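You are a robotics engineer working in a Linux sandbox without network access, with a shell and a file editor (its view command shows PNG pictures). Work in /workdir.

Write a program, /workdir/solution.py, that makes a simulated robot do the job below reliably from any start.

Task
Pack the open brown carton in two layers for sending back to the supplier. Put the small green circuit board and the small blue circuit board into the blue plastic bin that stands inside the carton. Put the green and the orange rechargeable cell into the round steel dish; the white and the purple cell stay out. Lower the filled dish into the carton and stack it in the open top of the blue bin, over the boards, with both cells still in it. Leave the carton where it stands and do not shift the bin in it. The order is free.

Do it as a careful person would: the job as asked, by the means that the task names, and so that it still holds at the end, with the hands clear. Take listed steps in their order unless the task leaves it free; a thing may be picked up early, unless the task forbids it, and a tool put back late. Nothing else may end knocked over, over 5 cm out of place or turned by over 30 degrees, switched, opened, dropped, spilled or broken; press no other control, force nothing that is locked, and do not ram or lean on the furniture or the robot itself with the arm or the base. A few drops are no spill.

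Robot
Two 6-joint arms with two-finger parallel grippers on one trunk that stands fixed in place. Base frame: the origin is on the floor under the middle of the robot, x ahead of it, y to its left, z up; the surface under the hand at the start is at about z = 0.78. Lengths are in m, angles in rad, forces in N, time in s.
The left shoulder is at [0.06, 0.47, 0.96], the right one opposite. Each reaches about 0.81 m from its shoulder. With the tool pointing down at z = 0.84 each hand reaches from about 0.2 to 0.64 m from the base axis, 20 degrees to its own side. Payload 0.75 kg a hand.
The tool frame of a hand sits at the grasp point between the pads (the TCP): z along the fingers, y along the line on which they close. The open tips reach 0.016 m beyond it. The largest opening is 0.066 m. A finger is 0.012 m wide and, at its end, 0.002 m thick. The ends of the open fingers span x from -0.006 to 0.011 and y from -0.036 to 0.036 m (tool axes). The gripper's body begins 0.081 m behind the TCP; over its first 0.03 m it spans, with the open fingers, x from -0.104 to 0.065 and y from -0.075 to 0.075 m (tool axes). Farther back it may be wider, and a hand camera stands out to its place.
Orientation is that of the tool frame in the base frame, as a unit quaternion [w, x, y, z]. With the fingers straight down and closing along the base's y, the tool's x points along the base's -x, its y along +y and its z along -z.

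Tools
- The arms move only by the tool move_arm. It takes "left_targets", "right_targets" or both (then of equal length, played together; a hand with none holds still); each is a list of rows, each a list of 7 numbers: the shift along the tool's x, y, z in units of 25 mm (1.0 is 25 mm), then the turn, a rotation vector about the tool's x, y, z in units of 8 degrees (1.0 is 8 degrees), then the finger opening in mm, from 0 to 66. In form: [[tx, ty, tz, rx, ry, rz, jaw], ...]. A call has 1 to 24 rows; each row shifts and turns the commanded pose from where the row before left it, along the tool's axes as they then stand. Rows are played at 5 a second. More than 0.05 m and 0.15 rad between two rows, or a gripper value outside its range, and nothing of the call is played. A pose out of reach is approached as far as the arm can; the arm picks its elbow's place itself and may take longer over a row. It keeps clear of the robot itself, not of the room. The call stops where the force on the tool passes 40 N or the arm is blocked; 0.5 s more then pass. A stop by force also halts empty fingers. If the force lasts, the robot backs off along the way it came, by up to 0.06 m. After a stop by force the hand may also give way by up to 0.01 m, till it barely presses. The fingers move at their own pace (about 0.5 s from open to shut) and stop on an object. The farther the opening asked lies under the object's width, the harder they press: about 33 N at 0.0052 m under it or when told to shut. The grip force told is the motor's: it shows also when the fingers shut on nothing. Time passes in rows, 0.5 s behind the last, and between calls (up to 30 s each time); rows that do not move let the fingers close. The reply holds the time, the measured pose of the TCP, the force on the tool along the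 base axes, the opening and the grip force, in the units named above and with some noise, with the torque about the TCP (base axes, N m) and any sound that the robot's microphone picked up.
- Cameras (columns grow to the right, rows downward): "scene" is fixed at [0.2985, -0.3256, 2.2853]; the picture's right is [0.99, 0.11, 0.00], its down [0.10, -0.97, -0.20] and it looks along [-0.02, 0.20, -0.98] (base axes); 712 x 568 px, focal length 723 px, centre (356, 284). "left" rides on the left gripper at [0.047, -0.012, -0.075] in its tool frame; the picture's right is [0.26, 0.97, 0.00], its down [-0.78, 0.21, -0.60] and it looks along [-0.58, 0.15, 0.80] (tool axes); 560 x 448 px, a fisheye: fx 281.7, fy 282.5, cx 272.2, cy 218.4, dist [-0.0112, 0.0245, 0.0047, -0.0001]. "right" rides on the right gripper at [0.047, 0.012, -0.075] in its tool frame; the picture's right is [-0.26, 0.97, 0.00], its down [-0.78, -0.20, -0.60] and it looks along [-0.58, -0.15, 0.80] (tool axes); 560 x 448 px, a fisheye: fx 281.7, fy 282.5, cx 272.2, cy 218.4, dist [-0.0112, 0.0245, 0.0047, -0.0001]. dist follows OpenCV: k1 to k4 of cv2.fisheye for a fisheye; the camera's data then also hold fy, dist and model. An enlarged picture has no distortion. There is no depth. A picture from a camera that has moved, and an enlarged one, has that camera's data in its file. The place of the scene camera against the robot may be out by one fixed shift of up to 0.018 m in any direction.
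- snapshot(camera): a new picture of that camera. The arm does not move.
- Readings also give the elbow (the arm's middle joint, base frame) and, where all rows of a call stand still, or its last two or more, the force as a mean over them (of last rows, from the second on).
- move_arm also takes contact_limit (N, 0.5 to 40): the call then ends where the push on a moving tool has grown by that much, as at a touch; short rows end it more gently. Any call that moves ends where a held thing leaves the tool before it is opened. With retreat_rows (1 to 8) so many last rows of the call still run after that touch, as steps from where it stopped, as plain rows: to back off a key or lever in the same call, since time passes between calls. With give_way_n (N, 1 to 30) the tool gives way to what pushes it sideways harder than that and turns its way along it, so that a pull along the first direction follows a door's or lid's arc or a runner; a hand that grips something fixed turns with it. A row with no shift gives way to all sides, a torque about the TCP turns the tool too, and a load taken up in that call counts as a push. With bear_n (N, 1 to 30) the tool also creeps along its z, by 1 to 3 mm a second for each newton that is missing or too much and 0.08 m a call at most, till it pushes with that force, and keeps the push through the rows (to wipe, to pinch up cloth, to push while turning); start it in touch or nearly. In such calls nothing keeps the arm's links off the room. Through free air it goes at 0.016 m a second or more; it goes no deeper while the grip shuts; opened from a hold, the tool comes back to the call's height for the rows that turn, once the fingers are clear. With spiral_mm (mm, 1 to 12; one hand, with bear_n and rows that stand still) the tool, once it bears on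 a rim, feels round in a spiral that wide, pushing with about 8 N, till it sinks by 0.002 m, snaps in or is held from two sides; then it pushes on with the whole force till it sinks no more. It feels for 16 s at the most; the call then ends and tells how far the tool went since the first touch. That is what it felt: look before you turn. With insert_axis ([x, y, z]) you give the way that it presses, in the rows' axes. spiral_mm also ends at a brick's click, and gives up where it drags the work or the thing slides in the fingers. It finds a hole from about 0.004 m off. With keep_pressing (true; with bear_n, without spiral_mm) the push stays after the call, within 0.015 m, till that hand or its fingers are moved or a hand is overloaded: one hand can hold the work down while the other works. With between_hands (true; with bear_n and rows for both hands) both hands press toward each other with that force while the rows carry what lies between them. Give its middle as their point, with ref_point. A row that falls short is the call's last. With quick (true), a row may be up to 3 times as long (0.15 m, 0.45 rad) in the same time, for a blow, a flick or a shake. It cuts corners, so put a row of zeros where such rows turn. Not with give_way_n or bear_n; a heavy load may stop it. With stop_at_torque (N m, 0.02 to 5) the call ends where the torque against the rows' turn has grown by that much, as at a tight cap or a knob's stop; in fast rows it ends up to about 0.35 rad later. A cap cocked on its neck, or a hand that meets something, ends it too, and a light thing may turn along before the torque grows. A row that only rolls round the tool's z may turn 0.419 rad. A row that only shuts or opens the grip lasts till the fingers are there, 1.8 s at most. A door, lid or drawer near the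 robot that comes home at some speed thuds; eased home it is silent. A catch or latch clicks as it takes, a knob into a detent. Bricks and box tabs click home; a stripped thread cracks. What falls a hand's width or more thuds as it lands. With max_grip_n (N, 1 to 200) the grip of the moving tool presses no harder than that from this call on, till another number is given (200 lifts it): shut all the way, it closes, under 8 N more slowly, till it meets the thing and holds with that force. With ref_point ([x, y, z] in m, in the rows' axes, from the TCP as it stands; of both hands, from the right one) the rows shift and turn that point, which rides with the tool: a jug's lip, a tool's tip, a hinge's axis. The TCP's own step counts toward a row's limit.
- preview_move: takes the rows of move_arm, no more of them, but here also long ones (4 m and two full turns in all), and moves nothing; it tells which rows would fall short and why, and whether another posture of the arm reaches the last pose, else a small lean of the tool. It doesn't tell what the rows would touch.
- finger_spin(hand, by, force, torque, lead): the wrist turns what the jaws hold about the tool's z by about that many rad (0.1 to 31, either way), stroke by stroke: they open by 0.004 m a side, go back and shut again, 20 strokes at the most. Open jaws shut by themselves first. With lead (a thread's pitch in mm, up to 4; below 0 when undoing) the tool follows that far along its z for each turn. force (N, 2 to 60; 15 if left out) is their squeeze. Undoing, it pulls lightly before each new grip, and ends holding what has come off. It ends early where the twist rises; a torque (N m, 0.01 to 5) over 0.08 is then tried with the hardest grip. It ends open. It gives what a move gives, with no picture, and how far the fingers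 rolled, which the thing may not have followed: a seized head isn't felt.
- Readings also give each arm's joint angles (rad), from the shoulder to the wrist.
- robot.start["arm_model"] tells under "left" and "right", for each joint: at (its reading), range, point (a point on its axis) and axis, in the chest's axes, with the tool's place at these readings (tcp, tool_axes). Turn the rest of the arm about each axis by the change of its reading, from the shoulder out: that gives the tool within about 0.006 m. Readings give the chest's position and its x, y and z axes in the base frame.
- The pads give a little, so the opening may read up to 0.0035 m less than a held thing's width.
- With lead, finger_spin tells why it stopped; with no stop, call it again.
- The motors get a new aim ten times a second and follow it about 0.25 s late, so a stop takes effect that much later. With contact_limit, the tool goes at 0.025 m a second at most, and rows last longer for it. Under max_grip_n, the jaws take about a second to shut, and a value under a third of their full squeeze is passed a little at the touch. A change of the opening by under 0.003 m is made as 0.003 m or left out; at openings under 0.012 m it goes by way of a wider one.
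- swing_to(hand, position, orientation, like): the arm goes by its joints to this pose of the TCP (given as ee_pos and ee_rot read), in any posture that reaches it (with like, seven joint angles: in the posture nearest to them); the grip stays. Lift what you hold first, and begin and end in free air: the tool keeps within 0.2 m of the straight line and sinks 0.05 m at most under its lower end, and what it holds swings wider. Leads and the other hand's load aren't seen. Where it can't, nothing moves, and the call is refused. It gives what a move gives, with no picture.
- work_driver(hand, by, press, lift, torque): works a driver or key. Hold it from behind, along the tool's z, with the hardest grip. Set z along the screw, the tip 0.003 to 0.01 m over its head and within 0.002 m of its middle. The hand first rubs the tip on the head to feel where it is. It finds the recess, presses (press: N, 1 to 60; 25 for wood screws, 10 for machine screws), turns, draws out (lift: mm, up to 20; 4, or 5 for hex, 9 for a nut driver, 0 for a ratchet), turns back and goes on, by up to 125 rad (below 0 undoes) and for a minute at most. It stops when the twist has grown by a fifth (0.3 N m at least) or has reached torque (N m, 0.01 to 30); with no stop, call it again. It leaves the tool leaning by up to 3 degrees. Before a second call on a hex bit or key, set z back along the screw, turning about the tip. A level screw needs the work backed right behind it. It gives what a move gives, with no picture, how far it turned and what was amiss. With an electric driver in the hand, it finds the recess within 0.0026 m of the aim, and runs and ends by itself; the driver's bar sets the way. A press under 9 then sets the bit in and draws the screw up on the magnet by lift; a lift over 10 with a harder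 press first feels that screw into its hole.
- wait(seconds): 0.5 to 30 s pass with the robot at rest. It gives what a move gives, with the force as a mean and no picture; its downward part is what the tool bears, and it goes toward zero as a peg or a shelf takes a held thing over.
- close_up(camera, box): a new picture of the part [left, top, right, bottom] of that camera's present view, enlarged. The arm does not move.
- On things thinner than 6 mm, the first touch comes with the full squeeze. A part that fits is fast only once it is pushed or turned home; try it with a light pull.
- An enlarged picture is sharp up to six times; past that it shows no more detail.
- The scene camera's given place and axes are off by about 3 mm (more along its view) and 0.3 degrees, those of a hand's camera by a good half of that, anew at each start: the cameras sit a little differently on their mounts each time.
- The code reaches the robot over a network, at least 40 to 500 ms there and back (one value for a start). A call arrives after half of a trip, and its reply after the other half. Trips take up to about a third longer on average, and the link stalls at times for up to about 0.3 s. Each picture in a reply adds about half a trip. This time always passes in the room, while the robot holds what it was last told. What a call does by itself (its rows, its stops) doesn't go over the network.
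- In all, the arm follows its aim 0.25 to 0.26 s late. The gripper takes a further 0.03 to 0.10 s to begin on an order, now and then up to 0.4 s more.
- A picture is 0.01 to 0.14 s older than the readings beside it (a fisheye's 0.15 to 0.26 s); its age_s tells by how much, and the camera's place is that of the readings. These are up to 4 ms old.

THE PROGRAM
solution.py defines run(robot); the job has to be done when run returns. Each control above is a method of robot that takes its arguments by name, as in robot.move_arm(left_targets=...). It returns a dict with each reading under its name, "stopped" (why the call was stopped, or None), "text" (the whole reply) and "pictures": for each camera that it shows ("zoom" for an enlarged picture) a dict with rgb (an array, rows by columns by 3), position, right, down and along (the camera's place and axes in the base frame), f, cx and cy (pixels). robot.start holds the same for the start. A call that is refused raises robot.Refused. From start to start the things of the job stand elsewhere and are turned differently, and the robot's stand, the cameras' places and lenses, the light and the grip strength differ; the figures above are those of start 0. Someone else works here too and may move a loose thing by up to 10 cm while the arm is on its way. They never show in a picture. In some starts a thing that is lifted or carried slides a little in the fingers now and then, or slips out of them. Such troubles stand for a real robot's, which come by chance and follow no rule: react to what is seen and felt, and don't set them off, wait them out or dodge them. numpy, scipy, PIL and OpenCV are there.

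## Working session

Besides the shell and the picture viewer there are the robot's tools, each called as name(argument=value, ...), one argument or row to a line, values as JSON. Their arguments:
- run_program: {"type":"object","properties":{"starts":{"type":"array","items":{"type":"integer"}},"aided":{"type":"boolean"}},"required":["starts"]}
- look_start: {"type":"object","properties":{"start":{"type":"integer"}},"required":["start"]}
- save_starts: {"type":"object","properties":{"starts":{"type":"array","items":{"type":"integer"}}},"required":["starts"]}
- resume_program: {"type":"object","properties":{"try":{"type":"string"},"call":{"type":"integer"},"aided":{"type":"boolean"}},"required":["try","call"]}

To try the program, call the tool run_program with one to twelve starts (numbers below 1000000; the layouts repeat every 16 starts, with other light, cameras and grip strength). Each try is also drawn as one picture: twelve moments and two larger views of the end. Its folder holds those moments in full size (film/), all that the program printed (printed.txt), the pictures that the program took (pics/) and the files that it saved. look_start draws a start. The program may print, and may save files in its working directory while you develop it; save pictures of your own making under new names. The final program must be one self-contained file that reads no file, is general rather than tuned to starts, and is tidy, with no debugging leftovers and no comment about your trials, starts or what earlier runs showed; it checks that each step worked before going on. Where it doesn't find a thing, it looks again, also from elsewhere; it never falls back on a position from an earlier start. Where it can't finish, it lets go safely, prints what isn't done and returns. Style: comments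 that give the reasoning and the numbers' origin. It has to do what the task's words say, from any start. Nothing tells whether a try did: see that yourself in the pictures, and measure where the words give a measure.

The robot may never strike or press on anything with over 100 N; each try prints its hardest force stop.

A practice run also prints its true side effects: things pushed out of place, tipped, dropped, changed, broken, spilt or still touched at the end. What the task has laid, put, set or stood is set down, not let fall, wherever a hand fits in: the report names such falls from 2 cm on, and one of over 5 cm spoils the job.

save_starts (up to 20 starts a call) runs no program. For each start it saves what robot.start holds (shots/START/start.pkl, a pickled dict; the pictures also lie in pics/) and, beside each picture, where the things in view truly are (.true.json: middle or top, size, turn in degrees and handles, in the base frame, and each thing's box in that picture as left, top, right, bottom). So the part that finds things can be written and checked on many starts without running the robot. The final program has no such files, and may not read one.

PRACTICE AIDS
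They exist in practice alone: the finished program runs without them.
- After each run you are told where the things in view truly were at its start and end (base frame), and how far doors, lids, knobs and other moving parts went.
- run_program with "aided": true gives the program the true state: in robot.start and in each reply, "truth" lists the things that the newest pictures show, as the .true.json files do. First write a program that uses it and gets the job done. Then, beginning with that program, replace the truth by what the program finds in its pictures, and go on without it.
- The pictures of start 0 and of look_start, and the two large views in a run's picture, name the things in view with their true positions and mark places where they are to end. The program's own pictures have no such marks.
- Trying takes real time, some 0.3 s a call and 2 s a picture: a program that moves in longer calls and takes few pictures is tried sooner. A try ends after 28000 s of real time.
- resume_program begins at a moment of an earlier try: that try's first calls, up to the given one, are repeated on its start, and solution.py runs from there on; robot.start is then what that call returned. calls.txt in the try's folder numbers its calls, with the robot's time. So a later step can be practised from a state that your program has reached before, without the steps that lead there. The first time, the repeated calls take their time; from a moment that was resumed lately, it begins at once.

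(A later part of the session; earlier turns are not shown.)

```bash
cd /workdir; cat parts/p1.py parts/p2.py parts/p3.py
```

```text
import itertools

import cv2
import numpy as np
from scipy.linalg import block_diag
from scipy.spatial import ConvexHull
from scipy.spatial.transform import Rotation

DEG = np.pi / 180
UP = np.array([0.0, 0.0, 1.0])
DOWN = np.diag([-1.0, 1.0, -1.0])       # the tool's axes with the fingers straight down


class Setback(Exception):
    """A step did not work out; the job goes on from a fresh look at everything."""


# ---------------------------------------------------------------- poses (4 x 4 matrices)

def turn(vector):
    vector = np.array(vector, float)
    return Rotation.from_rotvec(vector.reshape(-1, 3)).as_matrix().reshape(vector.shape + (3,))


def turn_vector(matrix):
    return Rotation.from_matrix(matrix).as_rotvec()


def pose(position=(0, 0, 0), axes=np.eye(3)):
    """A frame, or a stack of frames where the position or the axes are stacks."""
    position = np.asarray(position, float)
    out = np.zeros(np.broadcast_shapes(position.shape[:-1], axes.shape[:-2]) + (4, 4))
    out[..., :3, :3], out[..., :3, 3], out[..., 3, 3] = axes, position, 1
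    return out


def flat_pose(x, y, z, yaw):
    return pose((x, y, z), turn(UP * yaw))


def yaw_of(frame):
    return np.arctan2(frame[1, 0], frame[0, 0])


def place(frame, points):
    """Points given in the frame, in base axes; a stack of frames gives a stack of point sets."""
    origin = frame[:3, 3] if frame.ndim == 2 else frame[..., None, :3, 3]
    return np.asarray(points) @ frame[..., :3, :3].swapaxes(-1, -2) + origin


def inverse(frame):
    return pose(-frame[:3, :3].T @ frame[:3, 3], frame[:3, :3].T)


def shifted(frame, shift):
    return pose(frame[..., :3, 3] + shift, frame[..., :3, :3])


def nudged(frame, change):
    """The frame shifted by change[:3] and turned about its own origin by change[3:], in base axes."""
    return pose(frame[..., :3, 3] + change[..., :3], turn(change[..., 3:]) @ frame[..., :3, :3])


def change_between(first, second):
    return np.r_[second[:3, 3] - first[:3, 3], turn_vector(second[:3, :3] @ first[:3, :3].T)]


def gap(first, second):
    """How far two frames are apart, in m; a turn counts as the way of a point 5 cm out."""
    return np.linalg.norm(change_between(first, second) * [1, 1, 1, 0.05, 0.05, 0.05])


def unit(vector):
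    return vector / (np.linalg.norm(vector, axis=-1, keepdims=True) + 1e-12)


def angle_about(axis, first, second):
    return np.arctan2((np.cross(first, second) * axis).sum(-1), (first * second).sum(-1))


def heading(angle):
    return np.stack([np.cos(angle), np.sin(angle), np.zeros_like(angle)], -1)


def wrapped(angle):
    return (angle + np.pi) % (2 * np.pi) - np.pi


def combinations(*values):
    return np.array(list(itertools.product(*values)), float)


def circle(radius, z, count):
    return radius * heading(np.arange(count) * 2 * np.pi / count) + z * UP


# ---------------------------------------------------------------- shapes
# Sizes in m, measured on enlarged pictures of the things. Each thing's origin is the middle
# of its foot; a cell's is its centre, with its axis along x.

BENCH = 0.78                                    # height of the bench, from the robot's description
CARTON = np.array([0.125, 0.105, 0.180])        # half length, half width, height
CARD = 0.004                                    # thickness of the carton's walls and floor
BIN = np.array([0.1175, 0.075, 0.125])          # half length and half width at the rim, height
BIN_TOP_INSIDE = np.array([0.105, 0.0715])      # free half sizes at the rim (a ledge takes some length)
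BIN_FLOOR_INSIDE = np.array([0.107, 0.064])     # and at the floor: the walls slope
BIN_FLOOR = 0.004
BOARD = np.array([0.045, 0.030, 0.007])         # half length, half width, height of its face on the spacers
RELAY = np.array([0.0222, 0.0116, 0.022])       # middle of the relay's top on the board
RELAY_HALF = np.array([0.0125, 0.0095])
TERMINAL = np.array([-0.0015, -0.0235, 0.0175]) # and of the terminal block's, which is green on both boards
CELL_HALF, CELL_RADIUS = 0.024, 0.007           # of its coloured wrap; the button stands 2 mm out
DISH_RIM, DISH_HEIGHT = 0.075, 0.042            # radius and height of the rim
DISH_FLOOR_RADIUS, DISH_FLOOR = 0.0628, 0.014   # the floor stands this high on the dish's foot
DISH_WALL = 0.0036                              # thickness of its wall
DISH_FOOT_RADIUS = 0.045
DISH_SEAT = 0.090                               # its foot's height in the bin's frame when it hangs in the bin's top


class Solid:
    """A convex body: it hides what lies behind it, and its outline can be fitted to a picture."""

    def __init__(self, points, bare_ends=False):
        hull = ConvexHull(points)
        self.points, self.middle = points, points.mean(0)
        self.planes = np.unique(hull.equations.round(9), axis=0)
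        self.triangles = points[hull.simplices]
        edges = np.array([(*np.intersect1d(hull.simplices[a], hull.simplices[b]), a, b)
                          for a, near in enumerate(hull.neighbors) for b in near
                          if a < b and hull.equations[a, :3] @ hull.equations[b, :3] < 0.9999])
        self.ends, self.faces = points[edges[:, :2]], hull.equations[edges[:, 2:]]
        self.coloured = (np.abs(self.faces[..., 0]) < 0.99) | (not bare_ends)

    def outline(self, eye):
        """The edges round the coloured faces that the eye sees."""
        facing = (self.faces[..., :3] @ eye + self.faces[..., 3] > 0) & self.coloured
        return self.ends[facing[:, 0] != facing[:, 1]]

    def hides(self, eye, points, margin):
        """Whether the sight lines to the points pass through the body, grown by the margin."""
        height = self.planes[:, :3] @ eye + self.planes[:, 3] - margin
        rate = (points - eye) @ self.planes[:, :3].T
        crossing = -height / np.where(np.abs(rate) < 1e-12, 1e-12, rate)
        enter = np.where(rate < 0, crossing, 0.0).max(-1)
        leave = np.where(rate >= 0, crossing, 1.0).min(-1)
        return np.maximum(enter, 0) < np.minimum(leave, 1)


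class Line:
    """A curve through the points, such as a rim."""

    def __init__(self, points, closed=True):
        self.middle = points.mean(0)
        self.ends = np.stack([points, np.roll(points, -1, 0)], 1)[:None if closed else -1]

    def outline(self, eye):
        return self.ends


def box(half_x, half_y, low, high):
    return combinations((-half_x, half_x), (-half_y, half_y), (low, high))


def rectangle(half_x, half_y, z):
    return Line(combinations((-half_x, half_x), (-half_y, half_y), (z,))[[0, 1, 3, 2]])


def edge_points(shapes, spacing):
    """Points along all edges of the shapes."""
    points = np.vstack([np.linspace(first, second, int(np.linalg.norm(second - first) / spacing) + 2)
                        for shape in shapes for first, second in shape.ends])
    return np.unique(points.round(5), axis=0)


def patch(half_x, half_y, middle):
    """Points that cover a level rectangle."""
    return combinations(np.linspace(-half_x, half_x, 9), np.linspace(-half_y, half_y, 5), (0,)) + middle


CARTON_BODY = Solid(box(*CARTON[:2], 0, CARTON[2]))
BIN_RIM = rectangle(*BIN)
BOARD_PLATE = Solid(box(*BOARD[:2], BOARD[2] - 0.0016, BOARD[2]))
BOARD_BODY = Solid(box(*BOARD[:2], 0, BOARD[2]))
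RELAY_BODY = Solid(box(*RELAY_HALF, BOARD[2], RELAY[2]) + RELAY * [1, 1, 0])
TERMINAL_BODY = Solid(box(0.0155, 0.0035, BOARD[2], TERMINAL[2]) + TERMINAL * [1, 1, 0])
CELL_BODY = Solid(np.vstack([circle(CELL_RADIUS, z, 12) for z in (-CELL_HALF, CELL_HALF)])[:, [2, 0, 1]], bare_ends=True)
DISH_RIM_LINE = Line(circle(DISH_RIM, DISH_HEIGHT - 0.0005, 72))
DISH_FLOOR_LINE = Line(circle(DISH_FLOOR_RADIUS, DISH_FLOOR, 72))
DISH_BODY = Solid(np.vstack([circle(DISH_RIM, DISH_HEIGHT, 16), circle(DISH_FLOOR_RADIUS + DISH_WALL, DISH_FLOOR - 0.002, 16),
                             circle(DISH_FOOT_RADIUS, 0, 16)]))

# The hand, in tool axes, from enlarged side views of the gripper; they agree with the robot's description.
TIP = 0.016             # the fingertips reach this far beyond the TCP
PAD_X = 0.004           # the middle of the pads lies this far off the TCP along the tool's x
# The finger on the +y side, its pad at y = 0. It widens from 11 x 2 mm at the tip to 56 x 27 mm at its root.
FINGER = np.vstack([combinations((PAD_X - wide, PAD_X + wide), (inner, outer), (z,)) for z, wide, inner, outer in
                    ((TIP, 0.0055, 0.0, 0.002), (-0.030, 0.020, 0.003, 0.023), (-0.052, 0.028, 0.005, 0.027),
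                     (-0.072, 0.022, 0.005, 0.027))])
FINGERS = {side: Solid(FINGER * [1, side, 1]) for side in (-1, 1)}
# Its outline near the tip, as the hand's camera sees it.
FINGER_OUTLINE = np.array([(-0.0149, 0.0037, -0.0218), (-0.0012, 0, TIP), (0.009, 0, TIP), (0.0152, 0.0161, -0.017)])
HAND_BODY = [Solid(points) for points in (
    combinations((-0.018, 0.018), (-0.075, 0.075), (-0.072, -0.100)),           # the fingers' rail
    combinations((-0.040, 0.032), (-0.045, 0.045), (-0.085, -0.105)),           # and its back
    combinations((0.020, 0.065), (-0.024, 0.024), (-0.070, -0.098)),            # the camera
    combinations((-0.042, 0.022), (-0.030, 0.030), (-0.100, -0.225)),           # the wrist
    combinations((-0.070, -0.030), (-0.020, 0.020), (-0.112, -0.135)),          # a bracket, and the block on it
    np.array([(x, y, z) for y in (-0.023, 0.023)
              for x, z in ((-0.106, -0.094), (-0.117, -0.116), (-0.075, -0.136), (-0.064, -0.113))]))]
HAND_POINTS = edge_points(HAND_BODY, 0.012)
FINGER_POINTS = edge_points([FINGERS[1]], 0.012)


def finger_points(opening):
    """Points on both fingers' edges; a stack of openings gives a stack of them."""
    one = FINGER_POINTS + np.asarray(opening)[..., None, None] * [0, 0.5, 0]
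    return np.concatenate([one, one * [1, -1, 1]], -2)

# ---------------------------------------------------------------- pictures

# Per colour: the range of its hue in degrees, and a mix of red, green and blue that is high on it.
# The things' hues are 25 (carton, cell), 125 to 140 (cell, board) and 222 (bin, board); the purple
# cell's is 264.
COLOURS = {"orange": (14, 44, (1.0, 0.0, -1.0)), "green": (95, 175, (-0.6, 1.0, -0.4)),
           "blue": (195, 245, (-0.7, -0.3, 1.0))}


def white_gains(rgb):
    """Gains that take out a camera's colour cast: the brightest greyish pixels are the white bench."""
    pixels = rgb.reshape(-1, 3).astype(np.float32)
    high, low = pixels.max(1), pixels.min(1)
    pixels = pixels[(high < 250) & (high > 40) & (high - low < 0.25 * high)]
    if len(pixels) < 1000:
        return np.ones(3, np.float32)
    pixels = pixels[pixels.sum(1) >= np.percentile(pixels.sum(1), 60)]
    return 1 / np.median(pixels / pixels.mean(1, keepdims=True), 0)


class View:
    """A picture with its camera. `frame` is where the camera is taken to be; a fit may correct it."""

    def __init__(self, picture, gains):
        axes = np.array([picture["right"], picture["down"], picture["along"]], float).T
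        self.frame = pose(picture["position"], turn(turn_vector(axes)))
        self.focal = np.array([picture["f"], picture.get("fy", picture["f"])])
        self.centre = np.array([picture["cx"], picture["cy"]])
        self.dist = picture.get("dist") if picture.get("model") == "fisheye" else None
        self.rgb = cv2.GaussianBlur(picture["rgb"].astype(np.float32) * gains.astype(np.float32), (0, 0), 0.7)
        self.size = np.array(self.rgb.shape[1::-1])
        self.hsv = cv2.cvtColor(self.rgb / 255, cv2.COLOR_RGB2HSV)
        self.blind = np.zeros(self.rgb.shape[:2], np.float32)      # 1 where the hand or its load is in the way

    def pixels(self, points, frame=None):
        local = place(inverse(self.frame if frame is None else frame), points)
        if self.dist is None:
            return self.centre + self.focal * local[..., :2] / np.maximum(local[..., 2:], 1e-3)
        off = np.linalg.norm(local[..., :2], axis=-1, keepdims=True) + 1e-12
        angle = np.minimum(np.arctan2(off, local[..., 2:]), 1.6)
        bent = angle * (1 + sum(k * angle ** (2 * i + 2) for i, k in enumerate(self.dist)))
        return self.centre + self.focal * local[..., :2] * bent / off

    def sample(self, image, pixels, outside=0.0):
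        pixels = np.asarray(pixels, np.float32)
        if pixels.size == 0:
            return np.zeros(pixels.shape[:-1] + image.shape[2:])
        if pixels.ndim == 2:
            return self.sample(image, pixels[:, None], outside)[:, 0]
        return cv2.remap(image, pixels[..., 0], pixels[..., 1], cv2.INTER_LINEAR, borderValue=(outside,) * 3)

    def free(self, pixels):
        return self.sample(self.blind, pixels, 1.0) < 0.01

    def cover(self, solid, frame, grow):
        """Mark the body as in the way, and `grow` pixels around it. Its edges are curved in a fisheye."""
        sides = np.linspace(solid.triangles, np.roll(solid.triangles, -1, 1), 6, axis=2)
        for outline in self.pixels(place(frame, sides.reshape(len(sides), -1, 3))).astype(np.int32):
            cv2.fillPoly(self.blind, [outline], 1.0)
            cv2.polylines(self.blind, [outline], True, 1.0, 2 * grow)

    def mask(self, colour, least=0.2):
        """1 where the picture has that colour. Dark pixels need more saturation: theirs is mostly grain."""
        low, high, _ = COLOURS[colour]
        hue, saturation, value = cv2.split(self.hsv)
        return ((hue > low) & (hue < high) & (saturation * value > least * value + 0.012)).astype(np.float32)


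class Part:
    """An outline to be fitted: a shape, its colour (None: any sharp line), and a test for what is in sight."""

    def __init__(self, shape, colour, in_sight=None):
        self.shape, self.colour, self.in_sight = shape, colour, in_sight


def outline_samples(view, camera, part, frame):
    """Points about 7 pixels apart on the part's outline, their pixels and the outward normals there."""
    eye = place(inverse(frame), camera[:3, 3])
    ends = part.shape.outline(eye)
    along = ends[:, 1] - ends[:, 0]
    lengths = np.linalg.norm(along, axis=1)
    spacing = 7 * max(np.linalg.norm(eye - part.shape.middle), 0.05) / view.focal[0]
    marks = np.arange(spacing / 2, lengths.sum(), max(spacing, lengths.sum() / 300))
    edge = np.searchsorted(np.cumsum(lengths), marks)
    points = ends[edge, 1] - unit(along[edge]) * (np.cumsum(lengths)[edge] - marks)[:, None]
    world = place(frame, points)
    pixels = view.pixels(world, camera)
    tangent = unit(view.pixels(place(frame, points + 1e-4 * unit(along[edge])), camera) - pixels)
    normals = tangent[:, ::-1] * [1, -1]
    inward = view.pixels(place(frame, points + 1e-4 * unit(part.shape.middle - points)), camera) - pixels
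    normals *= -np.sign((normals * inward).sum(1, keepdims=True))
    seen = (pixels > 3).all(1) & (pixels < view.size - 4).all(1) & view.free(pixels)
    if part.in_sight is not None:
        seen &= part.in_sight(camera[:3, 3], world, frame)
    return points[seen], pixels[seen], normals[seen]


def edge_offsets(view, colour, pixels, normals, reach):
    """How far out along each normal the picture has its edge, in pixels; NaN where it has none."""
    steps = np.arange(-reach - 4, reach + 5)
    lines = pixels[:, None] + steps[:, None] * normals[:, None]
    sideways = normals[:, None, ::-1] * [1, -1]
    rgb = sum(view.sample(view.rgb, lines + s * sideways) for s in (-1.5, 0, 1.5)) / 3
    free = view.free(lines)
    count = 2 * reach + 1

    def at(values, shift):
        return values[:, 4 + shift:4 + shift + count]

    if colour is None:
        # Polished steel has no colour of its own: take the steepest change of brightness, of either sign.
        level = np.log(rgb.mean(-1) + 20)
        slope = np.abs(np.gradient(level, axis=1))
        strength = (at(slope, -1) + at(slope, 0) + at(slope, 1)) / 3
        usable = strength > 0.025
        strength = np.sqrt(strength)
    elif colour == "dark":
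        level = rgb.mean(-1)
        strength = np.maximum(at(level, 1) - at(level, -1), 0)
        usable = (strength > 6) & (at(level, 3) > 1.5 * at(level, -3))
    else:
        level = rgb @ np.array(COLOURS[colour][2], np.float32)
        inside = view.sample(view.mask(colour, 0.12), lines)
        strength = np.maximum(at(level, -1) - at(level, 1), 0)
        usable = (at(inside, -3) + at(inside, -2) > 1.2) & (strength > 2.5) & (
            at(level, 3) + at(level, 4) < 0.5 * (at(level, -3) + at(level, -2)))
    usable &= at(free, -4) & at(free, 4)
    score = strength * usable * np.exp(-0.5 * (np.arange(-reach, reach + 1) / (0.8 * reach)) ** 2)
    rows, best = np.arange(len(pixels)), np.clip(score.argmax(1), 1, count - 2)
    before, peak, after = (strength[rows, best + s] for s in (-1, 0, 1))
    fine = np.clip(0.5 * (before - after) / np.minimum(before - 2 * peak + after, -1e-6), -1, 1)
    return np.where(score.max(1) > 0, best - reach + fine, np.nan)


class Fit:
    """Fit outlines to a picture.

    build(x) gives the camera's frame and one frame a part; x has the mean 0 and the given spread
    (standard deviations or a covariance) beforehand. The edges are sought first as far off as
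    `reach` (an angle), then ever nearer. Afterwards x, cov, camera and frames hold the result, and
    for each part `shown` the number of outline points in sight and `found` the share with an edge
    (`share` is that of all parts together).
    """

    def __init__(self, view, parts, build, spread, reach, start=None):
        spread = np.asarray(spread, float)
        prior = np.linalg.inv(spread) if spread.ndim == 2 else np.diag(spread ** -2)
        x = np.zeros(len(prior)) if start is None else np.array(start, float)
        widest = max(reach * view.focal[0], 4)
        self.cov = np.linalg.inv(prior)
        for pixels in [widest] + [max(widest * 0.6 ** i, 4) for i in range(int(np.log(widest / 4) / 0.51) + 3)]:
            marks = self._marks(view, parts, build(x), int(pixels))
            weights = np.concatenate([mark[3] for mark in marks])
            if len(weights) == 0:
                break
            misses = self._misses(view, marks, build(x))
            rates = np.array([self._misses(view, marks, build(x + 1e-5 * step)) - misses
                              for step in np.eye(len(x))]).T / 1e-5
            move = np.zeros(len(x))
            for scale in (0.6, 0.4, 0.3, 0.25):     # edges of other things count less and less
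                robust = weights / (1 + ((misses + rates @ move) / (scale * pixels)) ** 2) ** 2
                self.cov = np.linalg.inv(prior + rates.T @ (rates * robust[:, None]))
                move = -self.cov @ (prior @ x + rates.T @ (robust * misses))
            x = x + move
        self.x, (self.camera, self.frames) = x, build(x)
        self.shown, self.found = [], []
        for part, frame in zip(parts, self.frames):
            _, pixels, normals = outline_samples(view, self.camera, part, frame)
            close = np.abs(edge_offsets(view, part.colour, pixels, normals, 4)) < 2 if len(pixels) else [False]
            self.shown.append(len(pixels))
            self.found.append(float(np.mean(close)))
        self.share = np.dot(self.shown, self.found) / max(sum(self.shown), 1)

    @staticmethod
    def _marks(view, parts, built, reach):
        camera, frames = built
        marks = []
        for part, frame in zip(parts, frames):
            points, pixels, normals = outline_samples(view, camera, part, frame)
            offsets = edge_offsets(view, part.colour, pixels, normals, reach) if len(points) else np.zeros(0)
            has = np.isfinite(offsets)
            # An edge is good to 0.7 pixels and a shape to 0.4 mm. Neighbours err alike, so a part
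            # counts as 20 separate readings at the most.
            distance = np.linalg.norm(place(frame, points[has]) - camera[:3, 3], axis=1)
            weights = min(1, 20 / max(has.sum(), 1)) / (0.7 ** 2 + (0.0004 * view.focal[0] / distance) ** 2)
            marks.append((points[has], pixels[has] + offsets[has, None] * normals[has], normals[has], weights))
        return marks

    @staticmethod
    def _misses(view, marks, built):
        camera, frames = built
        return np.concatenate([((view.pixels(place(frame, points), camera) - edges) * normals).sum(1)
                               for (points, edges, normals, _), frame in zip(marks, frames)])


def through_opening(eye, points, frame, z, inside):
    """Whether the sight lines to points below a rim, z above the frame, pass it where inside(x, y) holds."""
    eye, points = place(inverse(frame), eye), place(inverse(frame), points)
    share = np.clip((z - points[..., 2:]) / np.maximum(eye[2] - points[..., 2:], 1e-6), 0, 1)
    crossing = points + share * (eye - points)
    return inside(crossing[..., 0], crossing[..., 1]) | (points[..., 2] > z) | (eye[2] < z)


def seen_in_box(eye, points, frame, half_x, half_y, z):
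    return through_opening(eye, points, frame, z, lambda x, y: (np.abs(x) < half_x - 0.002) & (np.abs(y) < half_y - 0.002))


def seen_in_dish(eye, points, dish):
    return through_opening(eye, points, dish, DISH_HEIGHT, lambda x, y: np.hypot(x, y) < DISH_RIM - 0.003)


def hidden_by(solids, frame, eye, points, margin=0.002):
    """Whether any of the solids, standing at the frame, is between the eye and each point."""
    back = inverse(frame)
    return np.any([solid.hides(place(back, eye), place(back, points), margin) for solid in solids], 0)


GRID = 0.0025


class Surface:
    """A level area as a picture shows it, laid out on a grid: here patterns are sought."""

    def __init__(self, view, frame, half, in_sight):
        self.view, self.frame, self.in_sight = view, frame, in_sight
        self.grid = np.stack(np.meshgrid(*(np.arange(-h, h, GRID) for h in half), 0.0, indexing="ij"), -1)[:, :, 0]

    def layer(self, image, z):
        """The image as it lies z above the area, and where that is in sight."""
        points = place(self.frame, self.grid + z * UP)
        pixels = self.view.pixels(points)
        return self.view.sample(image, pixels), self.view.free(pixels) & self.in_sight(self.view.frame[:3, 3], points)

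    @staticmethod
    def mean_over(layer, points, weights=1.0):
        """For each grid point, the layer's mean over the points laid around it."""
        cells = np.rint(points[:, :2] / GRID).astype(int)
        reach = np.abs(cells).max()
        kernel = np.zeros((2 * reach + 1,) * 2, np.float32)
        np.add.at(kernel, tuple((cells + reach).T), weights / len(points))
        return cv2.filter2D(layer.astype(np.float32), -1, kernel, borderType=cv2.BORDER_CONSTANT)

    def colour_match(self, pattern, yaws):
        """A pattern lists (points, colour, whether they have it); the score is the product of the shares that agree."""
        scores = np.ones((len(yaws),) + self.grid.shape[:2], np.float32)
        for points, colour, has in pattern:
            mask, seen = self.layer(self.view.mask(colour, 0.14), points[0, 2])
            agrees = np.where(seen, mask if has else 1 - mask, 0.4 if has else 0.7)     # what is hidden may agree
            for score, yaw in zip(scores, yaws):
                score *= self.mean_over(agrees, points @ turn(UP * yaw).T)
        return scores.max(0), yaws[scores.argmax(0)]

    def ring_match(self, rings):
        """For rings (radius, z): how well the picture's edges run along them, whichever side is brighter."""
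        score = 0
        for radius, z in rings:
            level, seen = self.layer(np.log(self.view.rgb.mean(-1) + 20), z)
            along_x, along_y = np.gradient(level)
            # Squaring doubles an edge's angle, which makes both signs alike; faint edges count less.
            edges = seen * (along_x + 1j * along_y) ** 2 / (along_x ** 2 + along_y ** 2 + 0.02 ** 2)
            points = circle(radius, 0, 180)
            doubled = ((points[:, 0] + 1j * points[:, 1]) / radius) ** 2
            score += self.mean_over(edges.real, points, doubled.real) + self.mean_over(edges.imag, points, doubled.imag)
        return score / len(rings), np.zeros_like(score)

    def best_places(self, scores, yaws, least, z):
        """The frames at the three best scores that are at least 2 cm apart."""
        places = []
        while len(places) < 3 and scores.max() > least:
            best = np.unravel_index(scores.argmax(), scores.shape)
            places.append(self.frame @ flat_pose(*self.grid[best][:2], z, yaws[best]))
            scores = scores * (np.linalg.norm(self.grid - self.grid[best], axis=-1) > 0.02)
        return places
```

```bash
cd /workdir; cat parts/p4.py parts/p5.py
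```

```text
# ---------------------------------------------------------------- the arms
# The six joints, in the order used here: base, shoulder, elbow, forearm roll, wrist pitch, wrist roll.

# Friction lets a joint rest short of its aim, whichever way it went. From commanded against read angles:
# this much, and at shoulder and elbow more for each metre that the wrist is out, as their load grows.
DEAD_BAND = np.array([0.15, 0.35, 0.2, 0.1, 0.1, 0.1]) * DEG
DEAD_BAND_GROWTH = np.array([0, 1.8, 0.6, 0, 0, 0]) * DEG
# The angles that plans keep to. They lie inside the joints' ranges, and away from the stretched elbow
# and the straight wrist, where the joints swing widely for small moves. The elbow's upper end keeps
# the hand off the arm's own base.
LOWEST = np.array([-np.pi, -2.6, 0.55, -1.3, 0.35, -2.8])
HIGHEST = np.array([np.pi, -0.2, 2.5, 1.3, 2.1, 2.8])


class Arm:
    """One arm. `read` is the tool's pose by the motors, `tool` its true pose as far as that is known."""

    def __init__(self, robot, side, errors):
        self.robot, self.side = robot, side
        model = robot.start["arm_model"][side]
        shoulder, elbow, wrist = np.array(model["point"])[[1, 3, 5]]
        self.shoulder = place(pose(robot.start["chest position"], np.array(robot.start["chest axes"]).T), shoulder)
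        self.upper, self.fore, self.hand = np.linalg.norm([elbow - shoulder, wrist - elbow, model["tcp"] - wrist], axis=1)
        self.errors = errors            # the six joints' offsets, then the shift and turn that they leave unexplained
        self.mount = None               # how the camera sits off its nominal place, once measured
        self.play = np.zeros(6)         # how far each joint's aim is ahead of it
        self.jaw = 0.066                # the opening that is asked for
        self.load = None                # the thing in the hand,
        self.grip = None                # the tool's pose in its frame as planned,
        self.held = None                # its frame in the tool's as last seen,
        self.width = None               # the opening at which it was gripped,
        self.taken = None               # and from which spot, with which pose of the tool
        self.note(robot.start)
        self.last_look = self.read

    def note(self, reply):
        w, x, y, z = reply[self.side + "_ee_rot"]
        self.read = pose(reply[self.side + "_ee_pos"], Rotation.from_quat([x, y, z, w]).as_matrix())
        self.opening = reply[self.side + "_opening"]

    def linkage(self, tool):
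        """The joints' angles for a pose (or a stack of them), elbow up, and the tool's shift and turn per joint."""
        tcp, along = tool[..., :3, 3], tool[..., :3, 2]
        wrist = tcp - self.hand * along
        out = wrist - self.shoulder
        span = np.linalg.norm(out, axis=-1)
        bearing = np.arctan2(out[..., 1], out[..., 0])
        across = heading(bearing + np.pi / 2)
        rise = np.arctan2(out[..., 2], np.hypot(out[..., 0], out[..., 1])) + np.arccos(np.clip(
            (self.upper ** 2 + span ** 2 - self.fore ** 2) / (2 * self.upper * span), -1, 1))
        upper = np.cos(rise)[..., None] * heading(bearing) + np.sin(rise)[..., None] * UP
        elbow = self.shoulder + self.upper * upper
        fore = unit(wrist - elbow)
        hinge = unit(np.cross(fore, along))
        angles = np.stack([bearing, -rise, angle_about(across, upper, fore), angle_about(fore, across, hinge),
                           angle_about(hinge, fore, along), angle_about(along, hinge, tool[..., :3, 1])], -1)
        axes = np.stack(np.broadcast_arrays(UP, across, across, fore, hinge, along), -2)
        pivots = np.stack(np.broadcast_arrays(self.shoulder, self.shoulder, elbow, wrist, wrist, wrist), -2)
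        return angles, np.concatenate([np.cross(axes, tcp[..., None, :] - pivots), axes], -1).swapaxes(-1, -2)

    def error_at(self, read):
        return self.linkage(read)[1] @ self.errors[:6] + self.errors[6:]

    @property
    def tool(self):
        return nudged(self.read, self.error_at(self.read))

    def reading_for(self, tool):
        read = tool
        for _ in range(3):
            read = nudged(tool, -self.error_at(read))
        return read

    def strain(self, tools):
        """How far the poses take the worst joint beyond the angles that plans keep to; below 0 within them."""
        angles = self.linkage(self.reading_for(tools))[0]
        return np.maximum(LOWEST - angles, angles - HIGHEST)[..., 1:].max(-1)

    def within_reach(self, path):
        """The poses, each leant towards the shoulder as little as it takes to keep the elbow bent."""
        away = np.cross(UP, unit((self.shoulder - path[:, :3, 3]) * [1, 1, 0]))
        leans = np.arange(0, 30)[:, None, None] * DEG * np.c_[0 * away, away]
        options = nudged(path, leans)
        bent = self.linkage(self.reading_for(options))[0][..., 2] >= LOWEST[2] - 0.05
        return options[bent.argmax(0), np.arange(len(path))]

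    def between(self, first, second, step):
        """Poses along the straight way. The yaw is counted from the arm's bearing, so the wrist never winds up."""
        ends = []
        for tool in (first, second):
            bearing = self.linkage(tool)[0][0]
            lean = np.cross(-UP, tool[:3, 2])
            lean = unit(lean) * np.arctan2(np.linalg.norm(lean), -tool[2, 2])
            ends.append(np.r_[tool[:3, 3], lean, bearing + wrapped(yaw_of(turn(-lean) @ tool[:3, :3] @ DOWN) - bearing)])
        way = ends[1] - ends[0]
        count = int(np.ceil(max(np.linalg.norm(way[:3]), 0.22 * np.linalg.norm(way[3:]), 1e-6) / step))
        mixed = ends[0] + np.arange(1, count + 1)[:, None] / count * way
        return pose(mixed[:, :3], turn(mixed[:, 3:6]) @ turn(mixed[:, 6:] * UP) @ DOWN)

    def follow(self, path):
        """Go through the true poses, each joint aimed ahead by its dead band. Gives why it stopped, or None."""
        path = np.concatenate([self.read[None], self.reading_for(path)])
        angles, rates = self.linkage(path)
        out = np.linalg.norm((path[:, :3, 3] - self.hand * path[:, :3, 2] - self.shoulder)[:, :2], axis=1)
        bands, plays = DEAD_BAND + out[:, None] * DEAD_BAND_GROWTH, [self.play]
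        for moved, band in zip(wrapped(np.diff(angles, axis=0)), bands[1:]):
            # A joint is swung through its band only for a real move, not for one as small as the arm's scatter.
            plays.append(np.clip(plays[-1] + 5 * moved, -band, band))
        aims = nudged(path, (rates @ np.array(plays)[..., None])[..., 0])
        rows = []
        for first, second in zip(aims, aims[1:]):
            step = change_between(np.eye(4), inverse(first) @ second)
            parts = int(max(np.linalg.norm(step[:3]) / 0.048, np.linalg.norm(step[3:]) / 0.145)) + 1    # a row's limits
            rows += [np.r_[turn(-step[3:] * i / parts) @ step[:3] / 0.025, step[3:] / (8 * DEG)] / parts for i in range(parts)]
        stopped = self.send(rows + [np.zeros(6)])
        behind = wrapped(angles[-1] - self.linkage(self.read)[0])
        self.play = np.zeros(6) if stopped else np.clip(plays[-1] + behind, -bands[-1], bands[-1])
        return stopped

    def ease(self, goal):
        """Take back the part of the last move that the tool could not follow, and with it the push."""
        shift = self.read[:3, :3].T @ (self.tool[:3, 3] - goal[:3, 3])
        self.send([np.r_[shift / 0.025, 0, 0, 0], np.zeros(6)])

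    def send(self, rows):
        for at in range(0, len(rows), 24):
            targets = [[*map(float, row), 1000 * float(self.jaw)] for row in rows[at:at + 24]]
            try:
                reply = self.robot.move_arm(**{self.side + "_targets": targets})
            except self.robot.Refused as refusal:
                raise Setback(f"a move was refused: {refusal}")
            self.note(reply)
            if reply["stopped"]:
                return reply["stopped"]
        return None

    def set_jaw(self, opening):
        """Open or shut the fingers with the arm at rest; they take up to a second."""
        self.jaw = opening
        self.send([np.zeros(6)] * 4)


# ---------------------------------------------------------------- the things of the job

def tool_axes(yaw, pitch=0.0, roll=0.0):
    """Fingers down, turned by the yaw, then leant about the closing line (pitch) and across it (roll)."""
    yaw, pitch, roll = np.broadcast_arrays(yaw, pitch, roll)
    return turn(yaw[..., None] * UP) @ DOWN @ turn(pitch[..., None] * [0, 1, 0]) @ turn(roll[..., None] * [1, 0, 0])


def with_pads_at(points, axes, depth):
    """The tool poses at which the points lie midway between the pads, `depth` up from the fingertips."""
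    return pose(points - axes @ [PAD_X, 0, TIP - depth], axes)


class Thing:
    """A loose thing. `spot` is where it was last seen ("bench", "bin", "dish", "hand" or None), `frame` how it lay.

    Each kind tells how to find it (places, parts), its signed distance from points in its frame, and how to
    take and leave it: grips and rests turn rows of numbers, within grip_range and rest_range, into poses
    and a measure of how much each is disliked, so that a search can weigh them against the room for the hand.
    """
    rest = 0.0          # height of its origin over what it lies on
    slide = 0.0         # for this last stretch the fingers come and go along their own axis, not straight down

    def __init__(self, name, colour=None):
        self.name, self.colour = name, colour
        self.spot = self.frame = None
        self.points = edge_points(self.solids, 0.012)


class Board(Thing):
    """A circuit board. It is taken by its relay: held so, it hangs lowest, and the hand is too wide for the bin."""
    goal = "bin"
    solids = [BOARD_BODY, RELAY_BODY, TERMINAL_BODY]
    least_width = 0.015
    depth = 0.009       # the fingertips go this far down the relay's 15 mm

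    def places(self, surface, spot):
        pattern = [(np.vstack([patch(0.022, 0.020, (-0.019, 0.006, BOARD[2])),
                               patch(0.040, 0.001, (0, 0.026, BOARD[2]))]), self.colour, True),
                   (patch(0.009, 0.006, RELAY), self.colour, False)]
        if spot == "bin" and self.colour == "blue":     # blue on blue: its green terminal block tells it
            pattern += [(patch(0.012, 0.001, TERMINAL), "green", True),
                        (edge_points([rectangle(0.022, 0.010, 0)], 0.004) + TERMINAL, "green", False)]
        else:
            pattern.append((edge_points([rectangle(BOARD[0] + 0.006, BOARD[1] + 0.006, BOARD[2])], 0.005), self.colour, False))
        return surface.best_places(*surface.colour_match(pattern, np.arange(0, 360, 10) * DEG), 0.2, 0)

    def parts(self, in_sight, spot):
        def uncovered(eye, points, frame):
            return in_sight(eye, points) & ~hidden_by([RELAY_BODY, TERMINAL_BODY], frame, eye, points, 0.001)
        if self.colour == "green" or spot == "bench":
            return [Part(BOARD_PLATE, self.colour, uncovered)]
        # Against the blue bin, and with glare on it, the blue board has only plain edges and its terminal block.
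        return [Part(TERMINAL_BODY, "green", lambda eye, points, frame: in_sight(eye, points)),
                Part(BOARD_PLATE, None, uncovered) if spot == "hand" else
                Part(RELAY_BODY, None, lambda eye, points, frame: in_sight(eye, points))]

    def distance(self, points):
        return box_distance(points - UP * RELAY[2] / 2, np.r_[BOARD[:2], RELAY[2] / 2])

    # A grip's numbers: one of four sides, and the pitch.
    grip_range = [(0, 4), (-45 * DEG, 45 * DEG)]

    def grips(self, numbers):
        """Tool poses in the thing's frame, the openings to come with, and how much each grip is disliked."""
        side, pitch = np.floor(numbers[:, 0]), numbers[:, 1]
        lengthwise = side % 2 == 1
        tools = with_pads_at(RELAY - UP * self.depth / 2, tool_axes(side * np.pi / 2, pitch), self.depth / 2)
        # Crosswise, a finger must pass between the relay and a capacitor 11 mm from it.
        # From side 1 the board reaches towards the bin's end, which leaves most room for the other one.
        dislike = np.abs(pitch) / (30 * DEG) + 1.5 * ~lengthwise + 0.5 * (side == 3)
        return tools, np.where(lengthwise, 0.043, 0.030), dislike

    # x, y and yaw in the bin, the tilts about the bin's axes, and the height left to fall. The hand's rail
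    # is wider than the bin and would stop on its rim 15 mm early; tilted, one end of the rail dips into
    # the bin and the board's far end comes down on the floor.
    rest_range = [(-0.075, 0.075), (-0.03, 0.03), (-np.pi, np.pi), (-16 * DEG, 16 * DEG), (-8 * DEG, 8 * DEG), (0, 0.015)]

    def rests(self, numbers):
        x, y, yaw, about_x, about_y, fall = numbers.T
        axes = turn(np.c_[about_x, about_y, 0 * x]) @ turn(yaw[:, None] * UP)
        corners = box(*BOARD[:2], 0, 0) @ axes.swapaxes(1, 2)
        from_middle = (np.sign(x)[:, None] * (x[:, None] + corners[..., 0])).min(1)    # each keeps to its half of the bin
        dislike = (about_x / (14 * DEG)) ** 2 + (about_y / (8 * DEG)) ** 2 + fall / 0.0015 + np.maximum(0.012 - from_middle, 0) / 0.003
        return pose(np.c_[x, y, fall - corners[..., 2].min(1)], axes), dislike


class Cell(Thing):
    goal = "dish"
    solids = [CELL_BODY]
    rest = CELL_RADIUS
    least_width = 0.009

    def places(self, surface, spot):
        pattern = [(patch(0.020, 0.003, UP * CELL_RADIUS), self.colour, True),
                   (edge_points([rectangle(CELL_HALF + 0.008, CELL_RADIUS + 0.008, CELL_RADIUS)], 0.004), self.colour, False)]
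        # Both ends look alike, so the yaws are counted round the last one known.
        last = 0 if self.frame is None else yaw_of(inverse(surface.frame) @ self.frame)
        return surface.best_places(*surface.colour_match(pattern, last + np.arange(-90, 90, 10) * DEG), 0.3, self.rest)

    def parts(self, in_sight, spot):
        return [Part(CELL_BODY, self.colour, lambda eye, points, frame: in_sight(eye, points))]

    def distance(self, points):
        return corner_distance(np.abs(points[..., 0]) - CELL_HALF, np.hypot(points[..., 1], points[..., 2]) - CELL_RADIUS)

    # One of four sides, the pitch and the roll. Beside a wall the hand's rail has no room across the
    # cell; then the cell is taken by its ends, with the hand leaning away.
    grip_range = [(0, 4), (-45 * DEG, 45 * DEG), (-15 * DEG, 15 * DEG)]

    def grips(self, numbers):
        side, pitch = np.floor(numbers[:, 0]), numbers[:, 1]
        by_ends = side % 2 == 1
        roll = numbers[:, 2] * ~by_ends
        axes = tool_axes(side * np.pi / 2, pitch, roll)
        # The lowest corner of the shut fingertips comes to 1 mm over what the cell lies on.
        drop = 0.0055 * np.abs(np.sin(pitch)) + (CELL_RADIUS + 0.002) * np.abs(np.sin(roll))
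        depth = (CELL_RADIUS - 0.001 - drop) / -axes[:, 2, 2]
        tools = shifted(with_pads_at(np.zeros(3), axes, 0), depth[:, None] * axes[:, :, 2])
< truncated lines 264-345 >
...."""

    def __init__(self, robot):
        self.robot = robot
        self.gains = {camera: white_gains(picture["rgb"]) for camera, picture in robot.start["pictures"].items()}
        self.state = np.zeros(36)
        self.cov = np.diag(np.r_[OFFSET_SPREAD, REST_SPREAD, OFFSET_SPREAD, REST_SPREAD, SCENE_SPREAD, BOX_SPREAD] ** 2)
        self.arms = [Arm(robot, "left", self.state[:12]), Arm(robot, "right", self.state[12:24])]
        self.boards = [Board("green board", "green"), Board("blue board", "blue")]
        self.cells = [Cell("green cell", "green"), Cell("orange cell", "orange")]
        self.dish = Dish("dish")
        self.things = self.boards + self.cells + [self.dish]
        self.clutter = []

    @staticmethod
    def boxes_at(numbers):
        return flat_pose(*numbers[:2], BENCH, numbers[2]), flat_pose(*numbers[3:5], BENCH + CARD, numbers[5])

    @property
    def carton(self):
        return self.boxes_at(self.state[BOXES])[0]

    @property
    def bin(self):
        return self.boxes_at(self.state[BOXES])[1]

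    # ------------ pictures

    def attach(self, view, base, rates):
        """Tie the view's camera to the filter: it rides on `base`, which is off by rates @ state."""
        riding = inverse(base) @ view.frame
        view.rates = rates
        view.camera = lambda change: nudged(base, rates @ self.state + change) @ riding
        view.frame = view.camera(0)
        return view

    def scene_view(self, whole=None, around=None, half=None):
        """The scene camera's picture, or, given that, a new enlarged one that reaches `half` around a point."""
        if whole is None:
            picture = self.robot.snapshot(camera="scene")["pictures"]["scene"]
        else:
            size = half * whole.focal[0] / np.linalg.norm(around - whole.frame[:3, 3]) * whole.size / whole.size[1]
            middle = np.clip(whole.pixels(around), size, whole.size - size)
            box = [int(edge) for edge in (*(middle - size), *(middle + size))]
            picture = self.robot.close_up(camera="scene", box=box)["pictures"]["zoom"]
        view = View(picture, self.gains["scene"])
        return self.attach(view, view.frame, np.eye(36)[SCENE])

    def hand_view(self, arm):
        view = View(self.robot.snapshot(camera=arm.side)["pictures"][arm.side], self.gains[arm.side])
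        camera = inverse(arm.read) @ view.frame
        fingers = [pose((0, side * arm.opening / 2, 0)) for side in FINGERS]
        if arm.mount is None and arm.load is None:
            # Grasps hang on where the camera sits against the fingers, and the picture shows that.
            outlines = [Part(Line(FINGER_OUTLINE * [1, side, 1], closed=False), "dark") for side in FINGERS]
            fit = Fit(view, outlines, lambda x: (nudged(camera, x), fingers), MOUNT_SPREAD, 0.06)
            arm.mount = fit.x if min(fit.found) > 0.8 else None
        view.frame = camera if arm.mount is None else nudged(camera, arm.mount)
        for solid, frame in zip(FINGERS.values(), fingers):
            view.cover(solid, frame, 4)
        rows, columns = np.indices(view.blind.shape)
        view.blind[np.hypot(columns - view.centre[0], rows - view.centre[1]) > 1.12 * view.focal[0]] = 1    # the lens's rim
        view.frame = arm.read @ view.frame

        # What the joints' offsets don't explain is forgotten as the hand moves on.
        first = 12 * self.arms.index(arm)
        rest = slice(first + 6, first + 12)
        kept = np.ones(36)
        kept[rest] = 0.9 * np.exp(-gap(arm.last_look, arm.read) / 0.15)
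        arm.last_look = arm.read
        self.state *= kept
        self.cov *= np.outer(kept, kept)
        self.cov[rest, rest] += np.diag((1 - kept[rest] ** 2) * REST_SPREAD ** 2)
        rates = np.zeros((6, 36))
        rates[:, first:first + 12] = np.hstack([arm.linkage(arm.read)[1], np.eye(6)])
        return self.attach(view, arm.read, rates)

    def learn(self, view, rates, fit):
        """Take a fit into the filter, if it is plausible. Its first numbers are the change of rates @ state."""
        prior, count = rates @ self.cov @ rates.T, len(rates)
        if fit.x[:count] @ np.linalg.solve(prior, fit.x[:count]) > 40:
            return False
        gain = self.cov @ rates.T @ np.linalg.inv(prior)
        self.state += gain @ fit.x[:count]
        self.cov += gain @ (fit.cov[:count, :count] - prior) @ gain.T
        view.frame = view.camera(0)
        return True

    def sight_reach(self, view, distance):
        """The angle by which something at that distance may lie off its expected place in the view."""
        spread = np.sqrt(np.diag(view.rates @ self.cov @ view.rates.T))
        return 2.5 * np.hypot(spread[:3].max() / distance, spread[3:].max())

    # ------------ carton and bin

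    def fit_boxes(self, view, reach):
        """Fit the carton's outline and the bin's rim. The bin's front is cut low, so its rim ends there."""
        def rim_in_sight(eye, points, frame):
            return self.sight("carton")(eye, points) & (place(inverse(frame), points)[:, 0] > -0.095)

        def build(x):
            return view.camera(x[:6]), self.boxes_at(self.state[BOXES] + x[6:])

        rates = np.vstack([view.rates, np.eye(36)[BOXES]])
        parts = [Part(CARTON_BODY, "orange"), Part(BIN_RIM, "blue", rim_in_sight)]
        return rates, Fit(view, parts, build, rates @ self.cov @ rates.T, reach)

    def see_boxes(self, view):
        """Correct the camera by the carton and the bin. Whether they were seen, and where they should be."""
        rates, fit = self.fit_boxes(view, min(self.sight_reach(view, 0.2) + 0.02, 0.2))
        return sum(fit.shown) > 20 and fit.share > 0.6 and self.learn(view, rates, fit)

    def find_boxes(self, whole):
        """Find the carton by its brown rim round the blue bin, in the scene camera's picture."""
        surface = Surface(whole, *WORK_AREA, lambda eye, points: True)
        pattern = [(patch(0.06, 0.035, UP * 0.09), "blue", True), (edge_points([BIN_RIM], 0.01), "blue", True),
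                   (edge_points([rectangle(*(CARTON - [CARD, CARD, 0]))], 0.01), "orange", True)]
        for frame in surface.best_places(*surface.colour_match(pattern, np.arange(-90, 90, 5) * DEG), 0.1, 0):
            self.state[BOXES] = [*frame[:2, 3], yaw_of(frame)] * 2
            self.cov[BOXES, :] = self.cov[:, BOXES] = 0
            self.cov[BOXES, BOXES] = np.diag(BOX_SPREAD ** 2)
            view = self.scene_view(whole, frame[:3, 3] + UP * 0.12, 0.2)
            rates, fit = self.fit_boxes(view, 0.02)
            if min(fit.found) > 0.6 and self.learn(view, rates, fit):
                whole.frame = whole.camera(0)
                return True
        return False

    # ------------ loose things

    def sight(self, spot, thing=None):
        """A test for which points at the spot an eye can see."""
        def in_sight(eye, points):
            if spot == "dish":
                return seen_in_dish(eye, points, self.dish.frame) & self.sight(self.dish.spot, self.dish)(eye, points)
            if spot == "hand":
                return np.ones(points.shape[:-1], bool)
            if spot == "bench":
                seen = ~hidden_by([CARTON_BODY], self.carton, eye, points)
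            else:
                seen = seen_in_box(eye, points, self.carton, *(CARTON - [CARD, CARD, 0]))
            if spot == "bin" and thing is not self.dish:
                seen &= seen_in_box(eye, points, self.bin, *BIN_TOP_INSIDE, BIN[2])
            if thing is not self.dish and self.dish.spot in ("bench", "bin"):
                seen &= ~hidden_by(self.dish.solids, self.dish.frame, eye, points)
            return seen
        return in_sight

    def support(self, spot, thing):
        """The frame of what the thing would lie on at the spot, and the half sizes of the area to search there."""
        if spot == "bench":
            return WORK_AREA
        if spot == "dish":
            return self.dish.frame @ pose(UP * DISH_FLOOR), (0.10, 0.10)
        return self.bin @ pose(UP * (DISH_SEAT if thing is self.dish else BIN_FLOOR)), (0.17, 0.13)

    def lies_in(self, spot, frame):
        """Whether a thing's middle at that frame is within the spot's walls."""
        if spot == "dish":
            return np.linalg.norm(place(inverse(self.dish.frame), frame[:3, 3])[:2]) < DISH_FLOOR_RADIUS
        if spot == "bin":
            return outline_distance(place(inverse(self.bin), frame[:3, 3]), BIN_FLOOR_INSIDE) < 0
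        return outline_distance(place(inverse(self.carton), frame[:3, 3]), CARTON) > 0

    def spots(self, thing):
        """Where the thing may be, the likeliest first."""
        spots = ["bench", "bin"] + (["dish"] if thing in self.cells and self.dish.spot else [])
        return sorted(spots, key=lambda spot: spot != thing.spot)

    def carried(self, thing):
        return thing.spot == "hand" or (thing.spot == "dish" and self.dish.spot == "hand")

    def done(self, thing):
        if thing is not self.dish or thing.spot != "bin":
            return thing.spot == thing.goal
        # Seated, the dish hangs by its sloping wall on the bin's two long sides.
        seat = inverse(self.support("bin", thing)[0]) @ thing.frame
        return seat[2, 2] > np.cos(8 * DEG) and (np.abs(seat[:3, 3]) < [0.03, 0.012, 0.01]).all()

    def candidates(self, view, thing, spot, around=None):
        frame, half = self.support(spot, thing)
        if around is not None and spot == "bench":
            frame, half = pose((*around[:2], BENCH)), (0.2, 0.2)    # it may have been moved by 0.1 m
        places = thing.places(Surface(view, frame, half, self.sight(spot, thing)), spot)
        return [frame for frame in places if self.lies_in(spot, frame)]

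    def locate(self, view, thing, spot, around=None, learn=True):
        """Look for the thing at the spot; where it is found, note its frame. It helps to place the camera, too."""
        parts = thing.parts(self.sight(spot, thing), spot)
        spread = block_diag(view.rates @ self.cov @ view.rates.T * (1 if learn else 1e-6),
                            np.diag((HANGING_SPREAD if (thing, spot) == (self.dish, "bin") else LYING_SPREAD) ** 2))
        for frame in self.candidates(view, thing, spot, around):
            def build(x):
                return view.camera(x[:6]), [frame @ nudged(np.eye(4), x[6:])] * len(parts)

            fit = Fit(view, parts, build, spread, 0.008 / np.linalg.norm(frame[:3, 3] - view.frame[:3, 3]))
            if sum(fit.shown) >= 12 and fit.share > 0.6 and (not learn or self.learn(view, view.rates, fit)):
                self.note(thing, spot, fit.frames[0])
                return True
        return False

    def note(self, thing, spot, frame):
        for cell in self.cells:
            if thing is self.dish and cell.spot == "dish":
                cell.frame = frame @ inverse(thing.frame) @ cell.frame
        thing.spot, thing.frame = spot, frame

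    def see_load(self, view, arm):
        """Measure how the thing hangs in the hand, and then mark it as in the way. Whether it was seen."""
        parts = arm.load.parts(self.sight("hand"), "hand")
        tool, pads = arm.tool, pose((PAD_X, 0, TIP - 0.005))
        gripped = inverse(pads) @ inverse(arm.grip)
        last = change_between(np.eye(4), inverse(pads) @ arm.held @ inverse(gripped))

        def build(x):
            return view.frame, [tool @ pads @ nudged(np.eye(4), x) @ gripped] * len(parts)

        fits = []
        for slide, swing in ((0, 0), (0, 0.2), (0, -0.2), (0.008, 0), (-0.008, 0), (0, 0.4), (0, -0.4)):
            fits.append(Fit(view, parts, build, HELD_SPREAD, 0.06, last + [slide, 0, 0, 0, swing, 0]))
            if fits[-1].share > 0.8:
                break
        fit = max(fits, key=lambda fit: fit.share)
        seen = sum(fit.shown) >= 12 and fit.share > 0.55
        if seen:
            arm.held = inverse(tool) @ fit.frames[0]
        for solid in arm.load.solids:
            view.cover(solid, tool @ arm.held, 6)
        return seen

    # ------------ room for the hand

    def map_clutter(self, whole):
        """Guess where other things stand: what is dark or strongly coloured on the white bench and not ours.
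        One picture gives no heights, so a thing is taken to be as tall as it is wide, twice over."""
        def not_ours(eye, points):
            return ~np.any([hidden_by(solids, frame, eye, points, 0.008) for solids, frame in
                            [([CARTON_BODY], self.carton)] + [(t.solids, t.frame) for t in self.things if t.spot]], 0)

        hsv, seen = Surface(whole, WORK_AREA[0], np.add(WORK_AREA[1], 0.1), not_ours).layer(whole.hsv, 0)
        taken = seen & ((hsv[..., 2] < 0.4 * np.percentile(hsv[..., 2], 80)) | (hsv[..., 1] > 0.45))
        depth = GRID * cv2.distanceTransform(taken.astype(np.uint8), cv2.DIST_L2, 5)
        self.clutter = [(4 * radius, GRID * cv2.distanceTransform((depth < radius).astype(np.uint8), cv2.DIST_L2, 5) - radius)
                        for radius in (0.006, 0.012, 0.022, 0.04)]

    def clutter_distance(self, points):
        cells = np.rint((points[..., :2] - WORK_AREA[0][:2, 3] + np.add(WORK_AREA[1], 0.1)) / GRID).astype(int)
        cells = np.clip(cells, 0, np.array(self.clutter[0][1].shape) - 1)
        return np.min([np.maximum(away[cells[..., 0], cells[..., 1]], points[..., 2] - BENCH - height)
                       for height, away in self.clutter], 0).min(-1)

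    def clearance(self, points, tcp, ignore=()):
        """For each set of points, its least distance from carton, bin and things. A box that the TCP is
        over counts as solid outside its opening, any other as solid all through: thin walls are easily missed."""
        local = place(inverse(self.carton), points)
        inside = outline_distance(place(inverse(self.carton), tcp), CARTON)[:, None] < 0
        out = outline_distance(local, CARTON)
        least = corner_distance(np.where(inside, -out - CARD, out), local[..., 2] - CARTON[2]).min(-1)
        if inside.any() and "bin" not in ignore:
            local = place(inverse(self.bin), points)
            half = BIN_FLOOR_INSIDE + np.clip(local[..., 2:] / BIN[2], 0, 1) * (BIN_TOP_INSIDE - BIN_FLOOR_INSIDE)
            to_bin = corner_distance(-outline_distance(local, half), local[..., 2] - BIN[2]).min(-1)
            least = np.where(inside[:, 0], np.minimum(least, to_bin), least)
        for thing in self.things:
            if self.carried(thing) or thing.spot is None or thing in ignore or np.linalg.norm(tcp - thing.frame[:3, 3], axis=1).min() > 0.25:
                continue
            local = place(inverse(thing.frame), points)
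            if thing is self.dish:
                over = np.linalg.norm(place(inverse(thing.frame), tcp)[:, None, :2], axis=-1) < DISH_RIM
                least = np.minimum(least, thing.distance(local, over).min(-1))
            else:
                least = np.minimum(least, thing.distance(local).min(-1))
        return least
```

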